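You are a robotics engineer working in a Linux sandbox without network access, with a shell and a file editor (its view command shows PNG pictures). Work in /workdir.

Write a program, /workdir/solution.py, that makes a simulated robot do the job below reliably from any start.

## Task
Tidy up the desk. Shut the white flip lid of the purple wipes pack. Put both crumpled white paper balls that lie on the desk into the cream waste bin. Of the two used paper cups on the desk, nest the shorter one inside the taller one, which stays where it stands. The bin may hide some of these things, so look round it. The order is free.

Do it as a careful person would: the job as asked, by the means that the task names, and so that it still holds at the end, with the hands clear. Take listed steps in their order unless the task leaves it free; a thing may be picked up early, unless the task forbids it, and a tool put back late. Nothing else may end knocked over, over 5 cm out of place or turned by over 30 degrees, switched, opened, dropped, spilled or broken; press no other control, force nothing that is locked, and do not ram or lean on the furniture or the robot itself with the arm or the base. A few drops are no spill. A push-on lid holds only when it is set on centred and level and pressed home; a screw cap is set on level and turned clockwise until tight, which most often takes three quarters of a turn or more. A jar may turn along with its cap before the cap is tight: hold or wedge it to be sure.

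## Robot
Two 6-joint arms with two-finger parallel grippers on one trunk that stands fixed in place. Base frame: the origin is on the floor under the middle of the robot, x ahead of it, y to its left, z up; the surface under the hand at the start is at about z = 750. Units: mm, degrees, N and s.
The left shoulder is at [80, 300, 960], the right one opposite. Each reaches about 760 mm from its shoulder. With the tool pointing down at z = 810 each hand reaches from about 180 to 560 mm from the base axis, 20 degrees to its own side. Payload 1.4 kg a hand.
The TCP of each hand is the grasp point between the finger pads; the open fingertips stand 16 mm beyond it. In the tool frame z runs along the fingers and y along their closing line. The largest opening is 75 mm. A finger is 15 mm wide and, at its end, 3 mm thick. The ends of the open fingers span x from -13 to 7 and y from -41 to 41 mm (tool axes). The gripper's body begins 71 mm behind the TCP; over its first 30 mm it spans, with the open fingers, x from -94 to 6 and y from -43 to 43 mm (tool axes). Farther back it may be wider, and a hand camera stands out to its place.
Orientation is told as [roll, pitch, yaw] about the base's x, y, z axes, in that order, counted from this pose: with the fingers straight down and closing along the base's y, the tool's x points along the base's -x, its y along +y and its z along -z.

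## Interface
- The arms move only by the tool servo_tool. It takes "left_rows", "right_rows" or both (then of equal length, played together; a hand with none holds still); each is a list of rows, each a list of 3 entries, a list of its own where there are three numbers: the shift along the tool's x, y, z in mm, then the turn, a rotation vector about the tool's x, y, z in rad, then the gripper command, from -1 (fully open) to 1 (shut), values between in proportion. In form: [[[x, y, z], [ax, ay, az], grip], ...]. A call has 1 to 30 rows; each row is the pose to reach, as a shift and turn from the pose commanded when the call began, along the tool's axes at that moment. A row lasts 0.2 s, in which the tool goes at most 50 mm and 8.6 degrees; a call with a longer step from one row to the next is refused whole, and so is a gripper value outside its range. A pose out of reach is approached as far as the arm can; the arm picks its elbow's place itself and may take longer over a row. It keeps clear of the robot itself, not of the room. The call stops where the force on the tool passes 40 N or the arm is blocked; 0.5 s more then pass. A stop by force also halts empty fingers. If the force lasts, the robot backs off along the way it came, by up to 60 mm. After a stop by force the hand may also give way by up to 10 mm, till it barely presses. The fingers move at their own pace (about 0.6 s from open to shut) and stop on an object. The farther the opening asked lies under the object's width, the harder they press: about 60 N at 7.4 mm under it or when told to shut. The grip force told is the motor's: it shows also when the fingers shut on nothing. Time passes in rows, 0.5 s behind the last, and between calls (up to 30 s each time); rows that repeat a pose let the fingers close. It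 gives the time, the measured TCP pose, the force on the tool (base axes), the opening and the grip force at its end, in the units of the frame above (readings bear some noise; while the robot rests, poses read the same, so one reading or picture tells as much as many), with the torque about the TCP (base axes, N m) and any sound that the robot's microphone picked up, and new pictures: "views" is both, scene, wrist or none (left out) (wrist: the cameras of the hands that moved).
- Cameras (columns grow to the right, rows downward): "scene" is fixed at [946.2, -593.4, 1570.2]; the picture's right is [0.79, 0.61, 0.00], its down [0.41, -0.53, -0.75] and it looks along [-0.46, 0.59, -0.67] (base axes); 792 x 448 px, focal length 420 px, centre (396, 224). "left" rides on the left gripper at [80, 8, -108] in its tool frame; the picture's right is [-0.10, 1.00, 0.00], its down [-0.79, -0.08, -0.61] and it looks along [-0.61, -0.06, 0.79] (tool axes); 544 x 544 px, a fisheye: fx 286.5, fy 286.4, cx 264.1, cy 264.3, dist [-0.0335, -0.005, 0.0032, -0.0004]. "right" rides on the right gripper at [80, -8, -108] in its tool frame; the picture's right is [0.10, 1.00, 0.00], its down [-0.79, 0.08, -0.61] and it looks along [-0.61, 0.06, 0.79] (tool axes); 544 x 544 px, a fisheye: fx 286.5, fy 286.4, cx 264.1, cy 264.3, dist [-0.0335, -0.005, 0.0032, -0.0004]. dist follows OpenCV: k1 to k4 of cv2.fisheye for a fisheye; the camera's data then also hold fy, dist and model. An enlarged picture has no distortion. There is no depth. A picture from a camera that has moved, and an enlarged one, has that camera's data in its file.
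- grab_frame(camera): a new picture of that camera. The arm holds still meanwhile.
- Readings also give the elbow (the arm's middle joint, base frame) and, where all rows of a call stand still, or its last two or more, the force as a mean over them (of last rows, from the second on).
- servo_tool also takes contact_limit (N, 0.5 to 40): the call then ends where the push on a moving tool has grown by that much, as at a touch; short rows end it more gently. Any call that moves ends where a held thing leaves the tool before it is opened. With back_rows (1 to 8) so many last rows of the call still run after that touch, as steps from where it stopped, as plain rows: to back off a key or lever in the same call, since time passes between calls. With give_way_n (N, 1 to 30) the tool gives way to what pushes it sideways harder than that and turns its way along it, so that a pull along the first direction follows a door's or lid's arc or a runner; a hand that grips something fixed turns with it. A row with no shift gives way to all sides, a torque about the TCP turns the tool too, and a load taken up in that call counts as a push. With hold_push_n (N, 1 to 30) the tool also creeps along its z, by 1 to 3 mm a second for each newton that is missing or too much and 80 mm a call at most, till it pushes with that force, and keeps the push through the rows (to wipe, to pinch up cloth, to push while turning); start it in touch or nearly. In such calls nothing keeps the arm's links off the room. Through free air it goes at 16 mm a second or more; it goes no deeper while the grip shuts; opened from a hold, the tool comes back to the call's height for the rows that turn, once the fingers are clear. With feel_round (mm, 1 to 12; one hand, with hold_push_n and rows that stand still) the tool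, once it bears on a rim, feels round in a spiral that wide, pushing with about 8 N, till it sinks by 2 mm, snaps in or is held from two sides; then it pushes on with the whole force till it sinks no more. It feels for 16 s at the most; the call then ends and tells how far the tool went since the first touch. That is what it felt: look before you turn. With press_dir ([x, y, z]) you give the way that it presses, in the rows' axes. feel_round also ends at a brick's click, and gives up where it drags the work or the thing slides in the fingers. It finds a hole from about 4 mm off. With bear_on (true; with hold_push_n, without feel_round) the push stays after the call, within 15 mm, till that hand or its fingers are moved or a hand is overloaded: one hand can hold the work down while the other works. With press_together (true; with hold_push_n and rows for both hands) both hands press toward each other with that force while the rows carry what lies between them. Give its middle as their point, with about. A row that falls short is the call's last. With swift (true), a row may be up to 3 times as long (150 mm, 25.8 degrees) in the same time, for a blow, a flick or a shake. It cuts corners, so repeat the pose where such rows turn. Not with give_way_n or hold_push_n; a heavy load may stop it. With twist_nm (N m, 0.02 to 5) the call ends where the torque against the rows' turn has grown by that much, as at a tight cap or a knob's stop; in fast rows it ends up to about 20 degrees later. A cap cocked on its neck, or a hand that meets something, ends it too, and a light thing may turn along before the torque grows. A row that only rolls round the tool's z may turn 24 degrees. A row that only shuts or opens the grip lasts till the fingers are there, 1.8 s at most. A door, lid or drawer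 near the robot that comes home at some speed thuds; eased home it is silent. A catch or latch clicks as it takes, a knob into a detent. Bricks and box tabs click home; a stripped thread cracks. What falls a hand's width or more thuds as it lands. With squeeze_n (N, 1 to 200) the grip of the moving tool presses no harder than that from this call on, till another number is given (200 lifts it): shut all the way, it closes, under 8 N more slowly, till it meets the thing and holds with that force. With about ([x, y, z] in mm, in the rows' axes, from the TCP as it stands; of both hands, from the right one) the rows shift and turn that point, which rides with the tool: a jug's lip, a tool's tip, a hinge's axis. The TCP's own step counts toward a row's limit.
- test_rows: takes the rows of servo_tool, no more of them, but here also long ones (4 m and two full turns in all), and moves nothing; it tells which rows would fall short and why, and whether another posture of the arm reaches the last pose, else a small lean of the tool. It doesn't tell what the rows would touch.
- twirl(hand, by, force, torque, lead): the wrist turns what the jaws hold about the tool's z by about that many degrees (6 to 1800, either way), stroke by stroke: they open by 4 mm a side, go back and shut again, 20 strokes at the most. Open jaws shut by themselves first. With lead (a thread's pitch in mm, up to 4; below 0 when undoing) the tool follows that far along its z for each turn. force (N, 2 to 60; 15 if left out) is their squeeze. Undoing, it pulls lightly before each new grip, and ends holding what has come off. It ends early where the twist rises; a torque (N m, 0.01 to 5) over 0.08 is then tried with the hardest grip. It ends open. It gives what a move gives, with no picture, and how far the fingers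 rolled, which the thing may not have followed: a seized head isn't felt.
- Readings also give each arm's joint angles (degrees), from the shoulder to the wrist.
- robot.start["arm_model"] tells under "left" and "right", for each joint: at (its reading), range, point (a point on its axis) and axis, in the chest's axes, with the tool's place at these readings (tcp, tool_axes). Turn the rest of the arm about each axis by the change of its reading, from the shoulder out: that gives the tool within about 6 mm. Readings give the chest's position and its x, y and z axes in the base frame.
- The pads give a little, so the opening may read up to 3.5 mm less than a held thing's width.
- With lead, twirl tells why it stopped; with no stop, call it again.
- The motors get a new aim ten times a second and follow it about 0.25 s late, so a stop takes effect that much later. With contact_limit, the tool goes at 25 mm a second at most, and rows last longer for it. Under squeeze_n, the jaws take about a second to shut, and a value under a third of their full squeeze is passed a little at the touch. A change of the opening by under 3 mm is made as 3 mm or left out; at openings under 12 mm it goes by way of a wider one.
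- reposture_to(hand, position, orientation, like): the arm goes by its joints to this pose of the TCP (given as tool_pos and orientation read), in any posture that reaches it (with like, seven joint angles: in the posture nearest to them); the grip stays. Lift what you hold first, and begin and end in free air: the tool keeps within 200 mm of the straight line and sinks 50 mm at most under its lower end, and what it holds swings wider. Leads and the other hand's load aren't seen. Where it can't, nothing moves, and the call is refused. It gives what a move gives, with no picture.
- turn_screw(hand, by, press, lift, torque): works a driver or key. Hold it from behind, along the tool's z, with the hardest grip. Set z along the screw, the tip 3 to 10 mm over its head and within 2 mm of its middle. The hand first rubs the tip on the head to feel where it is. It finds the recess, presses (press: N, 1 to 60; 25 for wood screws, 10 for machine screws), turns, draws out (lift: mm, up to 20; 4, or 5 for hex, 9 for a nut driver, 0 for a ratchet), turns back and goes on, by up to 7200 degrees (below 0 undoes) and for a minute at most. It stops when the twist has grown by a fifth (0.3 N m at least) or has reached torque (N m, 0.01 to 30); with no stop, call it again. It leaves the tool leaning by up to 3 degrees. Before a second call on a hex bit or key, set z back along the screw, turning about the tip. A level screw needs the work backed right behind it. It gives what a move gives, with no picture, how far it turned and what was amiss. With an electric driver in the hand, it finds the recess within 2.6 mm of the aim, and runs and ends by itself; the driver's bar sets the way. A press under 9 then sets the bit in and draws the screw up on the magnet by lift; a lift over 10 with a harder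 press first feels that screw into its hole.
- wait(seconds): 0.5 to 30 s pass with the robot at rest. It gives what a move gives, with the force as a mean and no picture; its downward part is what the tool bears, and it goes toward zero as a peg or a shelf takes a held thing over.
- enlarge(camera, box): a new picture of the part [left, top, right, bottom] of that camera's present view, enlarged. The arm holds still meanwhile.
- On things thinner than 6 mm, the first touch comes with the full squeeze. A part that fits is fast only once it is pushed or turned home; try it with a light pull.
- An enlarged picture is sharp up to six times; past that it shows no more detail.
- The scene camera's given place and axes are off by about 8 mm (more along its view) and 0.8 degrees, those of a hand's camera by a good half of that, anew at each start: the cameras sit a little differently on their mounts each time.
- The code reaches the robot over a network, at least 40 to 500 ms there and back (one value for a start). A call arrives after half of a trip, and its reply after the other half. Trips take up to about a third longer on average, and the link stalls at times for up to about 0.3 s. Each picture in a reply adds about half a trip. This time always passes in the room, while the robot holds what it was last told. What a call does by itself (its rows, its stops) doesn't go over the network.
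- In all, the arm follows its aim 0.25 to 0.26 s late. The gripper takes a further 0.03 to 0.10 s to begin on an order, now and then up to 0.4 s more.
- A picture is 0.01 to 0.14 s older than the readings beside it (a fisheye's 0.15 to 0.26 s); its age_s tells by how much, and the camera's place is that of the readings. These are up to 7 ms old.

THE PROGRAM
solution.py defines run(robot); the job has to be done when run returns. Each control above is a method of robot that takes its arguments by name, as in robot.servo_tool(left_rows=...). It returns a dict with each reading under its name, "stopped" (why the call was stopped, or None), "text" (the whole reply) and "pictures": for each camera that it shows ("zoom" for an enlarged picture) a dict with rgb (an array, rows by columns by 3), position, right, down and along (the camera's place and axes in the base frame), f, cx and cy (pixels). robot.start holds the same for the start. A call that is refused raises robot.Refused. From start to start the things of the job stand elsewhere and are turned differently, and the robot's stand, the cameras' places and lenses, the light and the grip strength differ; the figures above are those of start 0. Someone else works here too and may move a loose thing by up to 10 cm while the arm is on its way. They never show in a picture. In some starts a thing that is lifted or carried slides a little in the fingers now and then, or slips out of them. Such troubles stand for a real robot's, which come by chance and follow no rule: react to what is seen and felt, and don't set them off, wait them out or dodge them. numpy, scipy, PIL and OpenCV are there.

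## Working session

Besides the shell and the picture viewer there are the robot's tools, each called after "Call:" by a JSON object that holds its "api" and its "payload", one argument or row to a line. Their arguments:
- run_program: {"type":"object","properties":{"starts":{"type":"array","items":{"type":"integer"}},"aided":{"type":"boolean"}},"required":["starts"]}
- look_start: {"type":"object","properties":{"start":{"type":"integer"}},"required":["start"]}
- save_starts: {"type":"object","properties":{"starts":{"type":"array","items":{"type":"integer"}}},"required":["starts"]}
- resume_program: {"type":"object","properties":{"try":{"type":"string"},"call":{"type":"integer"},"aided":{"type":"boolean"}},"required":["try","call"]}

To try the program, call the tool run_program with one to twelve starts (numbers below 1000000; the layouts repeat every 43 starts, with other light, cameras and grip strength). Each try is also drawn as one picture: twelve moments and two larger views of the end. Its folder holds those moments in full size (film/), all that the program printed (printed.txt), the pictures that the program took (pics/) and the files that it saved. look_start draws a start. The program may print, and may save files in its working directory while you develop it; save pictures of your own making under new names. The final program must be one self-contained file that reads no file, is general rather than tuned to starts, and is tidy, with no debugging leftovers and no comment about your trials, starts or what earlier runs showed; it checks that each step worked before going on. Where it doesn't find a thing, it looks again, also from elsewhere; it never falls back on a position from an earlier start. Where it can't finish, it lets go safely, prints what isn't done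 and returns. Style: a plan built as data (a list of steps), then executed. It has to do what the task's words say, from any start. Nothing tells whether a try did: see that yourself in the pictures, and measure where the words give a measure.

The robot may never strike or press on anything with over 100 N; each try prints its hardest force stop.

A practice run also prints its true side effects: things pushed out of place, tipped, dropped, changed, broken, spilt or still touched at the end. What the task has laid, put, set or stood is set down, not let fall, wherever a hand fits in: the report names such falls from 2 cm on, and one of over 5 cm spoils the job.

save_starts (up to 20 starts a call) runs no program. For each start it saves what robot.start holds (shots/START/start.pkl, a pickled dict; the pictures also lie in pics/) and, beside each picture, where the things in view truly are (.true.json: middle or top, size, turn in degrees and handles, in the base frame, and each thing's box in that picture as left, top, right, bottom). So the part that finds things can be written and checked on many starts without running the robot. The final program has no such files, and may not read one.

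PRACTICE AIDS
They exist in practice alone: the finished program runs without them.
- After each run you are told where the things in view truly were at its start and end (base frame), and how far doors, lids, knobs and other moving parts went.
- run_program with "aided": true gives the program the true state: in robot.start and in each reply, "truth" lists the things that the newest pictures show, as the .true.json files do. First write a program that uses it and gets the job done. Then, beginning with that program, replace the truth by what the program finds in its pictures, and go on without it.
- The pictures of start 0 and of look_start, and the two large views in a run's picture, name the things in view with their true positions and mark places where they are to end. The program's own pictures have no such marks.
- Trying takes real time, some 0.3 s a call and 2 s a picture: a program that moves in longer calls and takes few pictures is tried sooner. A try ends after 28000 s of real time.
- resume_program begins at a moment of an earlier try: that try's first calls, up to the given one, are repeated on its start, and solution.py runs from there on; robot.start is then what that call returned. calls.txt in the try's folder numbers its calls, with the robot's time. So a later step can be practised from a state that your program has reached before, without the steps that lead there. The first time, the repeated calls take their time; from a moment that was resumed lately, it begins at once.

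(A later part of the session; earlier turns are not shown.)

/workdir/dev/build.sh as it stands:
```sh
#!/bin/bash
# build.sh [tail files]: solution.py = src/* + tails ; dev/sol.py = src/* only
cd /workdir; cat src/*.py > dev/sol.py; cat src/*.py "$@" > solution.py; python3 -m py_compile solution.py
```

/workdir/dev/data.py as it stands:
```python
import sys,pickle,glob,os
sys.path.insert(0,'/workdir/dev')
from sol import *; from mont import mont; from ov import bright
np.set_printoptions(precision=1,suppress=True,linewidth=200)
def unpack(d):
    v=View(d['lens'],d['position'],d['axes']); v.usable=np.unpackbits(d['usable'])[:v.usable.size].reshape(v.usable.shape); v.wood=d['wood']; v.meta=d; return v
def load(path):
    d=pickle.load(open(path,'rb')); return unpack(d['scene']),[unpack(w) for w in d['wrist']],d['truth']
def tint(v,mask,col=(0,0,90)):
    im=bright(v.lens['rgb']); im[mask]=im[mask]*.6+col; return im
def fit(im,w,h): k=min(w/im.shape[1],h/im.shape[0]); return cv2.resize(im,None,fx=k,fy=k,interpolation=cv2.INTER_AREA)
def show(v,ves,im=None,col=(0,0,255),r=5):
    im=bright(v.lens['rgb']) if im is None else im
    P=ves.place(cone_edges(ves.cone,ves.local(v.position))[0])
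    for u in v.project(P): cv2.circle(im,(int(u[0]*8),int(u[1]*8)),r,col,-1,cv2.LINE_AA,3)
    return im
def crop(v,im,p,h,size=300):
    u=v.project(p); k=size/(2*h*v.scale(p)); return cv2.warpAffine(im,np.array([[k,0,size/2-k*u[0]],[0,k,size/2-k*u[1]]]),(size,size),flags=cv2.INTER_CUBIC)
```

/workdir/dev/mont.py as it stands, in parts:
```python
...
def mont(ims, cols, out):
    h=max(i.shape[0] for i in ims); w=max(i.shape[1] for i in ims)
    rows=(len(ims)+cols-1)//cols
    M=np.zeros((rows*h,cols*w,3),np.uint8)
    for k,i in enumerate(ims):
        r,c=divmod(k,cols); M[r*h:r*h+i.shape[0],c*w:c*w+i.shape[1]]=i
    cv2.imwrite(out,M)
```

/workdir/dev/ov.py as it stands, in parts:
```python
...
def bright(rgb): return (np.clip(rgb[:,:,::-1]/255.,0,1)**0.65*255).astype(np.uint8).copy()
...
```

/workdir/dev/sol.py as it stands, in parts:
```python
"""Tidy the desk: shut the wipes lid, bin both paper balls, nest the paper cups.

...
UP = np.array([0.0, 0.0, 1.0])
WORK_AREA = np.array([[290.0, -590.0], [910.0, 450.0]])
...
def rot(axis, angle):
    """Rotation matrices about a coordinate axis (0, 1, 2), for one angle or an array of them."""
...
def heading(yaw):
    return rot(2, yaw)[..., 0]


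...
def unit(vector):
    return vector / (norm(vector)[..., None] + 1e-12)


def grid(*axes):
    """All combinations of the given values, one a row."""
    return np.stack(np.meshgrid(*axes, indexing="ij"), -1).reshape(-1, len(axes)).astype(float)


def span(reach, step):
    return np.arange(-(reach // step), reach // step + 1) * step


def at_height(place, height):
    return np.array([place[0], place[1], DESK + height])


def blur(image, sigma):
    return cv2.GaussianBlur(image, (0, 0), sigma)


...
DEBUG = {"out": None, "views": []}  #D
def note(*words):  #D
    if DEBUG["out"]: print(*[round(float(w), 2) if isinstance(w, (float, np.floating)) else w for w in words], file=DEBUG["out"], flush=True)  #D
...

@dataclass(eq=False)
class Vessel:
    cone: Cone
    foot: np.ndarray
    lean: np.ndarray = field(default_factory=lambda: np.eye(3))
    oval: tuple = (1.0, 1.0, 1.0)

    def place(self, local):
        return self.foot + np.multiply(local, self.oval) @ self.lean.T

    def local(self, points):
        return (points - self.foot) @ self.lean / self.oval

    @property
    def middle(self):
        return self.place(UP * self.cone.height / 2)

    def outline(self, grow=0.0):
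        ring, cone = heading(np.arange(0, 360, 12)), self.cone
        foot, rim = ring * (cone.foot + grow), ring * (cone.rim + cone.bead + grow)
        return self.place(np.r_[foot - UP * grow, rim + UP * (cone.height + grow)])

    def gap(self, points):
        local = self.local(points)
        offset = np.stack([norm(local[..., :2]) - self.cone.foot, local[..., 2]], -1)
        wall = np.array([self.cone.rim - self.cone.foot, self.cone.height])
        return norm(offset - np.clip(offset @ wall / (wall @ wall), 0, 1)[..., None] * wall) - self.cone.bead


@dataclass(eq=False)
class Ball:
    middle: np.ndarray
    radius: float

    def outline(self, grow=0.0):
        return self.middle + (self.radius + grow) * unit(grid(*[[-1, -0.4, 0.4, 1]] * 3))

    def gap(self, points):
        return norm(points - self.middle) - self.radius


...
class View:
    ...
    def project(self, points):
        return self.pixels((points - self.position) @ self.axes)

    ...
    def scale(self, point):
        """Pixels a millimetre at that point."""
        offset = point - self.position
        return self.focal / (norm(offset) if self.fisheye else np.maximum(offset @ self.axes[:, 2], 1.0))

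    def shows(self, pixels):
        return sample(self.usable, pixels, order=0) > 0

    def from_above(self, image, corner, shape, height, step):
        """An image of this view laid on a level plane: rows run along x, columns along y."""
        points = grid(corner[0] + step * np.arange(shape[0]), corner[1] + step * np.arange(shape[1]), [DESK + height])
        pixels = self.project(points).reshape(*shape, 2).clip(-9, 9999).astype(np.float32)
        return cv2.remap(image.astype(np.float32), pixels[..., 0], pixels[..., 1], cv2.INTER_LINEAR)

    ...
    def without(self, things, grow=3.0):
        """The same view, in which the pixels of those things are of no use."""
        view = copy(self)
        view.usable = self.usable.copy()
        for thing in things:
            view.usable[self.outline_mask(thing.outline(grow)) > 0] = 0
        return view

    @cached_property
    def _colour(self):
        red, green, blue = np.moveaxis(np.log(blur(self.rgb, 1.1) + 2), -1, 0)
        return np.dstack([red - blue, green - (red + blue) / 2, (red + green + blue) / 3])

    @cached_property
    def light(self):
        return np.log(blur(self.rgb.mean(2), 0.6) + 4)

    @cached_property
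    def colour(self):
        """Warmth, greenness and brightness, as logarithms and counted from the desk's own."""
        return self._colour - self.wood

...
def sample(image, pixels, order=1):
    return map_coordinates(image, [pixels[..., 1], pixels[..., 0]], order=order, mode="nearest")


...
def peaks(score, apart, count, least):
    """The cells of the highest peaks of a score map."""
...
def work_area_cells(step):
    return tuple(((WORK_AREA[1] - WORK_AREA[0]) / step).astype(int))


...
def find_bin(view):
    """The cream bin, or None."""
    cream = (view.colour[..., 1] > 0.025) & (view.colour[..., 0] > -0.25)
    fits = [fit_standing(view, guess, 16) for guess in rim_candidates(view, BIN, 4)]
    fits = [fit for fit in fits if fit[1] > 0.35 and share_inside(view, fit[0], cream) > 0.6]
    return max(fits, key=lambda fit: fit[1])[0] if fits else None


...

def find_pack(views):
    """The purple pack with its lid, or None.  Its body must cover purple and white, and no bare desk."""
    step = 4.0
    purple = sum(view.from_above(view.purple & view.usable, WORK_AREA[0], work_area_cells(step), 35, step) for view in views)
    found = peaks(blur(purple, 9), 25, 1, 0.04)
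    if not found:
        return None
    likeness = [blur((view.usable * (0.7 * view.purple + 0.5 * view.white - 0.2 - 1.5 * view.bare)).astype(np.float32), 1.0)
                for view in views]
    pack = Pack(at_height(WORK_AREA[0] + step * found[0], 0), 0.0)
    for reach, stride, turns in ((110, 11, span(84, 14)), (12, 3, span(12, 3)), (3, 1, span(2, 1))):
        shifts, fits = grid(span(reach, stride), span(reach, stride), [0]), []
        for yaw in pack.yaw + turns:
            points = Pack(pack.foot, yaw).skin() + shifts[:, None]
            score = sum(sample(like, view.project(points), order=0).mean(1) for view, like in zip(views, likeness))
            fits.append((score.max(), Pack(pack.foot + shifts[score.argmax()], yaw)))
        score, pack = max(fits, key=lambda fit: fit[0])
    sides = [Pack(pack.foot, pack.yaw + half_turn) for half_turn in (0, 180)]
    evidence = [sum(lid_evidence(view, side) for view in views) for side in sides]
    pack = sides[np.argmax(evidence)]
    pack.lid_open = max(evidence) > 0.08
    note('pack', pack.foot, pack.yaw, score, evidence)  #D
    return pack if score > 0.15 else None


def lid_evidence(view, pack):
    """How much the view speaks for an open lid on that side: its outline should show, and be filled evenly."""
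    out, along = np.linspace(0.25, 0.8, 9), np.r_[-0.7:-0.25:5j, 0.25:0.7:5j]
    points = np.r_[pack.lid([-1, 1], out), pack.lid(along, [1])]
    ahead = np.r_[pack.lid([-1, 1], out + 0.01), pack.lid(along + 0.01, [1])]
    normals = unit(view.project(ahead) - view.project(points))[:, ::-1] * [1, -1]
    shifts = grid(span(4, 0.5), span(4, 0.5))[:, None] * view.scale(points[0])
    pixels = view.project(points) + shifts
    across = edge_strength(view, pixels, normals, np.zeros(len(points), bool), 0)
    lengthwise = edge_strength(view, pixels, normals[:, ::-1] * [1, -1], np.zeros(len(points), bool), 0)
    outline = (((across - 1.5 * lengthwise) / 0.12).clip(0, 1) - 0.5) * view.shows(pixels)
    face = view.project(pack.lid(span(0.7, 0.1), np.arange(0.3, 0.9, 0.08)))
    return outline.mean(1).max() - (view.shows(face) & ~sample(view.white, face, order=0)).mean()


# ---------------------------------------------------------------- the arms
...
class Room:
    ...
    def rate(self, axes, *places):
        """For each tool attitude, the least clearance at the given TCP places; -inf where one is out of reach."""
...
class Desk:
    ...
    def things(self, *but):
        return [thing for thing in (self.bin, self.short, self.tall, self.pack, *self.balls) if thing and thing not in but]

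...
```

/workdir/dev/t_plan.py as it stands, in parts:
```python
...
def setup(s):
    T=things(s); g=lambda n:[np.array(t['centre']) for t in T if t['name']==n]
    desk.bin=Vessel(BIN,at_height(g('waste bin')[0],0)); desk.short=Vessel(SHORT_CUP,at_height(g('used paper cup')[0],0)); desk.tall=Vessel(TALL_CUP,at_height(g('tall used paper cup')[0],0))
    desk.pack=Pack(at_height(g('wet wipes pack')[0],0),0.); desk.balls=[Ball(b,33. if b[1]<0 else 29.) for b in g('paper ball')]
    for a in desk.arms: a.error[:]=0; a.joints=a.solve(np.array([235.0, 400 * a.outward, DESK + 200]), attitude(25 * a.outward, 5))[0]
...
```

View /workdir/dev/a.png

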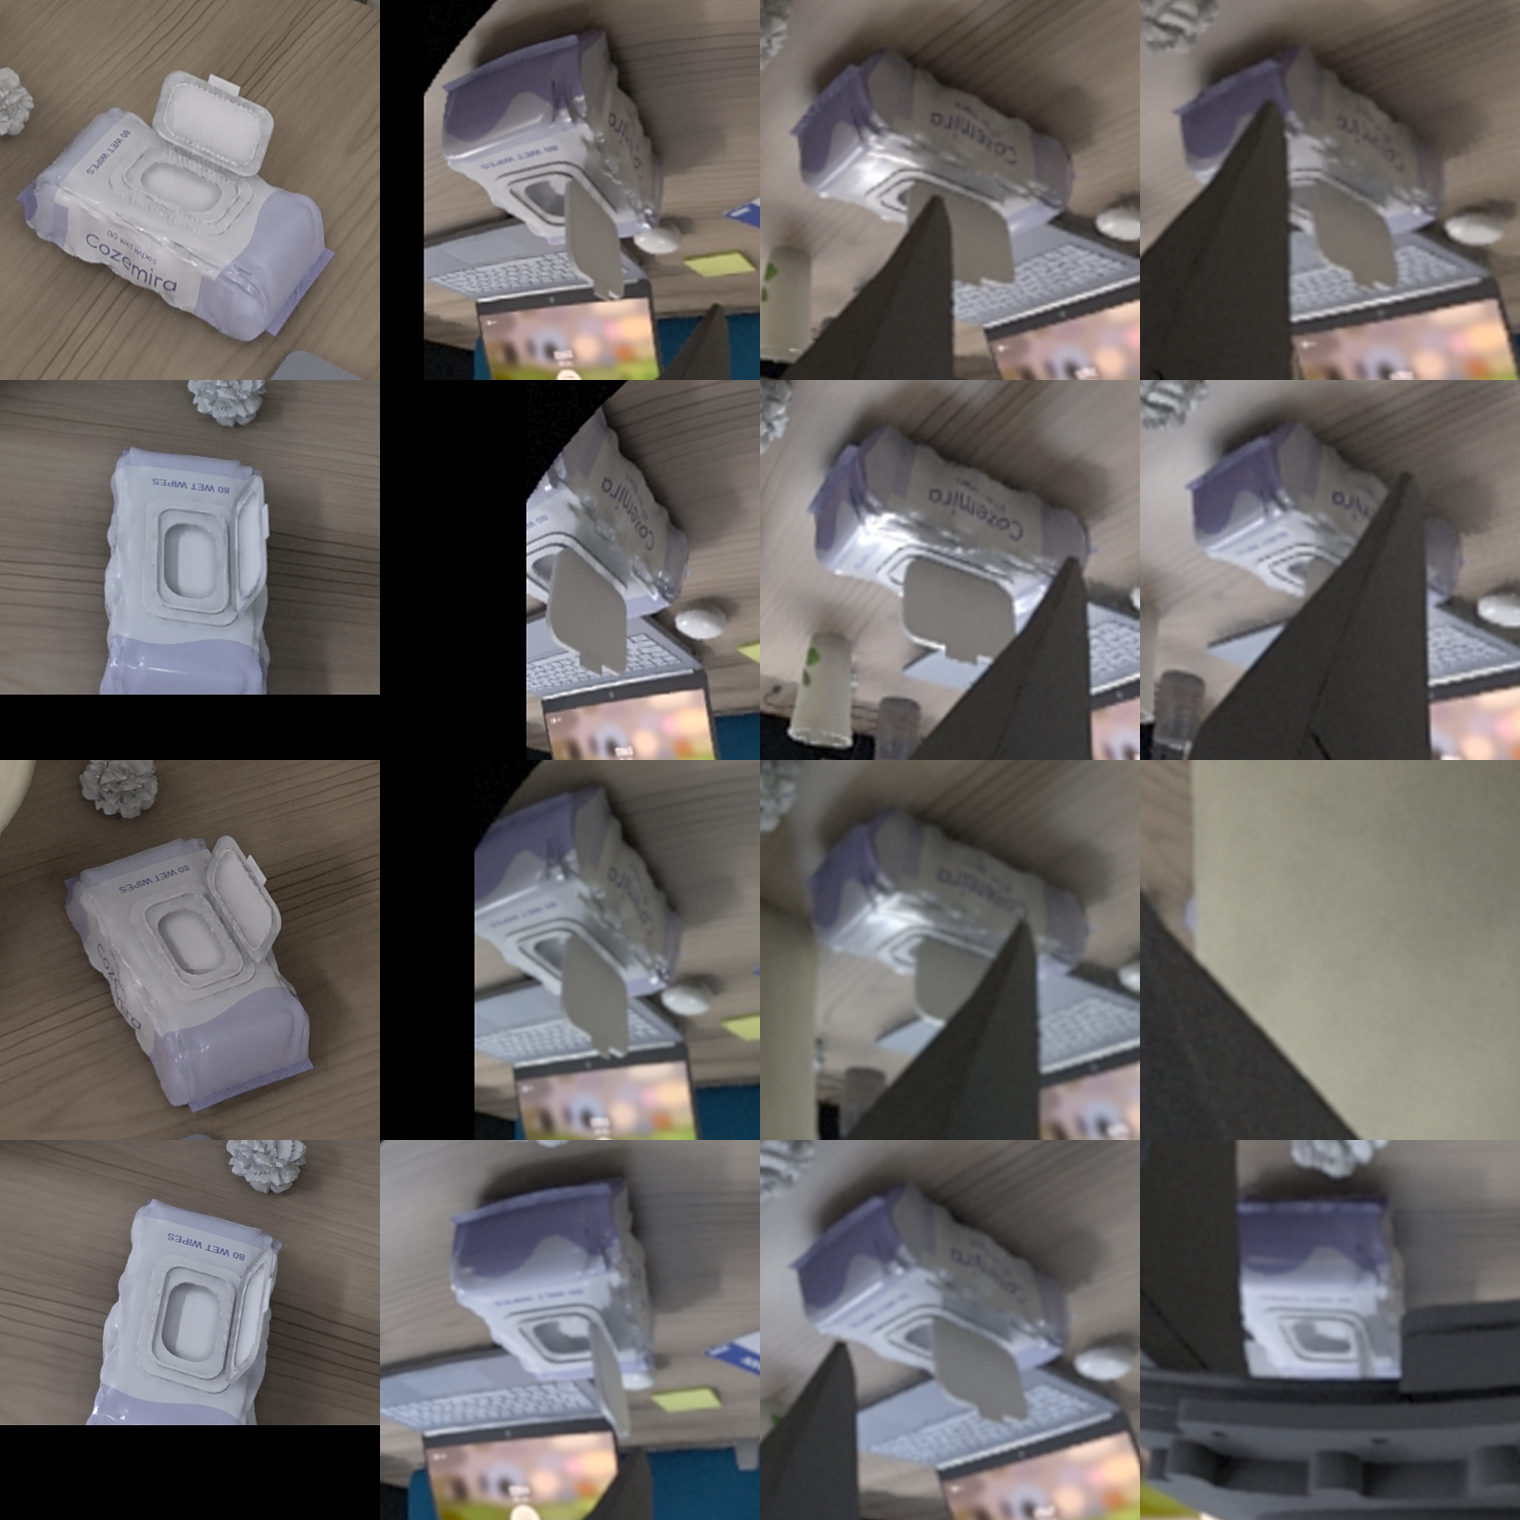

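```bash
cd /workdir; python3 - <<'E'
import sys; sys.path.insert(0,'dev')
from truth import things
print({(t['now'],tuple(t['axis'])) if not isinstance(t['now'],dict) else str(t['now']) for s in range(31) for t in things(s) if t['name']=='wipes lid'})
print({t.get('yaw') for s in range(31) for t in things(s) if t['name']=='wet wipes pack'})
p='src/15_things.py'; s=open(p).read()
a=s.index("@dataclass(eq=False)\nclass Pack"); b=s.index("    def gap(self, points):\n        local = (points - self.foot) @ rot(2, self.yaw)")
s=s[:a]+'''@dataclass(eq=False)
class Pack:
    """The wipes pack.  Its own x runs along it and its y toward the side of the lid's hinge."""
    foot: np.ndarray
    yaw: float
    lid_open: bool = True

    HALF = np.array([100.0, 50.0, 34.0])
    HINGE, LID_HALF, LID_CORNER, LID_SWING = np.array([0.0, 29.0, 65.0]), np.array([39.0, 28.0, 0.0]), 13.0, 100.0

    def place(self, local):
        return self.foot + np.asarray(local, float) @ rot(2, self.yaw).T

    @property
    def middle(self):
        return self.foot + UP * self.HALF[2]

    def skin(self):
        """Points on the rounded body."""
        ring = heading(np.arange(0, 360, 5.0)) * [1, 1.7, 0]
        ring /= (ring ** 6).sum(1, keepdims=True) ** (1 / 6)
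        levels = [(90, 44, 3), (99, 50, 28), (92, 48, 45), (82, 42, 59), (50, 22, 61)]
        return self.place(np.concatenate([ring * [length, width, 0] + UP * height for length, width, height in levels]))

    def lid(self, grow=0.0):
        """Points round the open lid's edge, in order."""
        ring = heading(np.arange(0, 360, 7.5)) * (self.LID_HALF + [4, 4, 0])
        core = ring.clip(*np.outer([-1, 1], self.LID_HALF - [self.LID_CORNER, self.LID_CORNER, 0]))
        edge = core + (self.LID_CORNER + grow) * unit(ring - core) - self.LID_HALF * [0, 1, 0]
        return self.place(self.HINGE + edge @ rot(0, -self.LID_SWING).T)

    def outline(self, grow=0.0):
        points = np.r_[self.skin(), self.lid(7)] if self.lid_open else self.skin()
        return points + grow * unit(points - self.middle)

'''+s[b:]
open(p,'w').write(s)
p='src/30_find.py'; s=open(p).read()
a=s.index("def find_pack(views)")
s=s[:a]+'''def find_pack(views):
    """The purple pack with its lid, or None.  Its body must cover purple and white, and no bare desk."""
    step = 4.0
    purple = sum(view.from_above(view.purple & view.usable, WORK_AREA[0], work_area_cells(step), 35, step) for view in views)
    found = peaks(blur(purple, 9), 25, 1, 0.04)
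    if not found:
        return None
    likeness = [blur((view.usable * (0.7 * view.purple + 0.5 * view.white - 0.2 - 1.5 * view.bare)).astype(np.float32), 1.0)
                for view in views]

    def body(pack, shifts):
        points = pack.skin()[::3] + shifts[:, None]
        return sum(sample(like, view.project(points), order=0).mean(1) for view, like in zip(views, likeness))

    def whole(pack, shifts):
        return body(pack, shifts) + sum(lid_evidence(view, pack, shifts) for view in views)

    def search(pack, rate, *stages):
        for reach, stride, turns in stages:
            shifts = grid(span(reach, stride), span(reach, stride), [0])
            scores = np.array([rate(Pack(pack.foot, pack.yaw + yaw), shifts) for yaw in turns])
            i, j = np.unravel_index(scores.argmax(), scores.shape)
            pack = Pack(pack.foot + shifts[j], pack.yaw + turns[i])
        return scores.max(), pack

    score, rough = search(Pack(at_height(WORK_AREA[0] + step * found[0], 0), 0.0), body, (110, 11, span(84, 14)), (12, 3, span(12, 3)))
    _, pack = search(rough, whole, (20, 2, np.r_[span(21, 3), span(21, 3) + 180]), (2, 0.5, span(3, 1)))
    evidence = [lid_evidence(view, pack, np.zeros((1, 3)))[0] for view in views]
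    note('pack', rough.foot, rough.yaw, score, pack.foot, pack.yaw, np.round(evidence, 2).tolist())  #D
    if score < 0.15:
        return None
    return pack if max(evidence) > 0.2 else Pack(rough.foot, rough.yaw, lid_open=False)


def lid_evidence(view, pack, shifts):
    """For each shift of the pack, how much the view speaks for its open lid: a clear edge round a paper-white face."""
    edge, face = pack.lid(), np.r_[pack.lid(-5)[::2], pack.lid(-12)[::2]]
    pixels = view.project(edge)
    along = unit(np.roll(pixels, 1, 0) - np.roll(pixels, -1, 0))
    pixels, face = view.project(edge + shifts[:, None]), view.project(face + shifts[:, None])
    slopes = np.stack([sample(slope, pixels) for slope in view.slopes], -1)
    across, lengthwise = np.abs((slopes * along[:, ::-1] * [1, -1]).sum(-1)), np.abs((slopes * along).sum(-1))
    clear = np.sqrt(((across - 1.5 * lengthwise) / 0.04).clip(0, 1))
    return ((clear - 0.4) * view.shows(pixels)).mean(1) - (view.shows(face) & ~sample(view.white, face, order=0)).mean(1)
'''
open(p,'w').write(s)
p='src/20_view.py'; s=open(p).read()
s=s.replace('''    @cached_property
    def colour(self):''','''    @cached_property
    def slopes(self):
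        return np.gradient(blur(self.light, 1.0))[::-1]

    @cached_property
    def colour(self):''')
open(p,'w').write(s)
E
bash dev/build.sh; cd dev; cat > t12.py <<'E'
from data import *
from truth import things
import sol,time; sol.DEBUG['out']=sys.stdout
ims=[]
for f in sorted(glob.glob('../runs/00[89]*/data.pkl')):
    s=int(f.split('start')[1].split('/')[0]); T=things(s); c=[t['centre'] for t in T if t['name']=='wet wipes pack'][0]
    sc,W,truth=load(f); b=find_bin(sc); print(s,c, 'frame off',b.foot[:2]-[t['centre'] for t in T if t['name']=='waste bin'][0][:2]); t=time.time(); pk=find_pack([sc.without([b])])
    w=sorted([w.without([b]) for w in W if w.position[1]>250],key=lambda w:-w.shows(w.project(pk.lid())).mean()*w.scale(pk.middle)*abs(unit(w.position-pk.middle)[1]))[0]
    p1=find_pack([w]); p2=find_pack([sc.without([b]),w])
    for v in (sc,w):
        im=bright(v.lens['rgb']); im=crop(v,im,pk.middle+UP*40,90,320); u0=v.project(pk.middle+UP*40); k=320/180/v.scale(pk.middle+UP*40)
        for u in v.project(p2.lid()): cv2.circle(im,tuple(((u-u0)*k+160).astype(int).tolist()),1,(0,0,255),-1)
        ims.append(im)
print(time.time()-t)
mont(ims[:20],5,'/workdir/dev/a.png')
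E
python3 t12.py
```

```text
{(100.0, (-1.0, 0.0, 0.0))}
{-90.0}
0 [660.0, 170.0, 781.0] frame off [ 5.1 -1. ]
pack [670. 168. 750.] -2.0 0.51 [668. 169. 750.] 3.0 [0.54]
pack [694. 164. 750.] -5.0 0.44 [672.  166.5 750. ] 1.0 [0.4]
pack [671. 165. 750.] 0.0 0.9 [667.5 168.5 750. ] 1.0 [0.5, 0.4]
13 [610.0, 120.0, 781.0] frame off [  4.6 -11. ]
pack [620. 109. 750.] 0.0 0.44 [616. 109. 750.] 0.0 [0.54]
pack [758.  12. 750.] -50.0 0.3 [736.5 -10.  750. ] 134.0 [0.0]
pack [618. 110. 750.] 0.0 0.49 [615.5 109.  750. ] 1.0 [0.53, 0.3]
1 [660.0, 120.0, 781.0] frame off [-5.7  0.2]
pack [661. 120. 750.] -3.0 0.49 [658.5 116.5 750. ] 1.0 [0.54]
pack [681. 113. 750.] -11.0 0.41 [659. 113. 750.] -2.0 [0.37]
pack [661. 115. 750.] 0.0 0.85 [657.5 116.  750. ] 0.0 [0.54, 0.36]
10 [710.0, 220.0, 781.0] frame off [-4.2 -8.3]
pack [716. 218. 750.] 0.0 0.37 [715.5 219.  750. ] 0.0 [0.48]
pack [712. 207. 750.] 6.0 0.41 [716. 213. 750.] 0.0 [0.5]
pack [716. 217. 750.] 0.0 0.76 [715. 218. 750.] 3.0 [0.42, 0.24]
15 [610.0, 220.0, 781.0] frame off [ 0.2 -1.7]
pack [612. 217. 750.] 0.0 0.44 [613. 217. 750.] 0.0 [0.37]
pack [610. 213. 750.] 3.0 0.46 [609.5 216.5 750. ] -1.0 [0.49]
pack [613. 216. 750.] 0.0 0.85 [610.5 216.5 750. ] -1.0 [0.35, 0.47]
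18 [710.0, 170.0, 781.0] frame off [ 16.6 -13.9]
pack [729. 158. 750.] -2.0 0.52 [727.5 158.  750. ] 3.0 [0.56]
pack [730. 152. 750.] -3.0 0.35 [726.5 156.  750. ] 1.0 [0.39]
pack [729. 155. 750.] 0.0 0.84 [727.  157.5 750. ] 2.0 [0.57, 0.36]
22 [660.0, 120.0, 781.0] frame off [-12.7  -6.1]
pack [656. 117. 750.] 0.0 0.46 [656.5 117.5 750. ] 1.0 [0.42]
pack [686. 102. 750.] -20.0 0.38 [672. 103. 750.] 3.0 [0.3]
pack [655. 115. 750.] 0.0 0.76 [655. 113. 750.] -1.0 [0.3, 0.46]
27 [610.0, 170.0, 781.0] frame off [-7.6 -5.8]
pack [590. 154. 750.] 3.0 0.31 [596.5 155.5 750. ] -3.0 [0.54]
pack [806.  65. 750.] -16.0 0.37 [786.   54.5 750. ] 152.0 [-0.05]
pack [597. 155. 750.] 3.0 0.57 [599.5 154.5 750. ] 1.0 [0.57, 0.39]
29 [660.0, 170.0, 781.0] frame off [12.9 -3.4]
pack [680. 166. 750.] -2.0 0.47 [677.5 164.  750. ] 2.0 [0.54]
pack [716. 150. 750.] -25.0 0.41 [700.5 162.5 750. ] -20.0 [0.13]
pack [680. 162. 750.] -3.0 0.81 [676. 163. 750.] 0.0 [0.55, 0.28]
9 [710.0, 170.0, 781.0] frame off [-0.9  3.4]
pack [717. 173. 750.] -3.0 0.52 [715.  175.5 750. ] 3.0 [0.51]
pack [603. 145. 750.] -64.0 0.45 [591.5 143.  750. ] 101.0 [0.2]
pack [718. 171. 750.] -2.0 0.9 [717. 168. 750.] 2.0 [0.38, 0.37]
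1.4524025917053223
```

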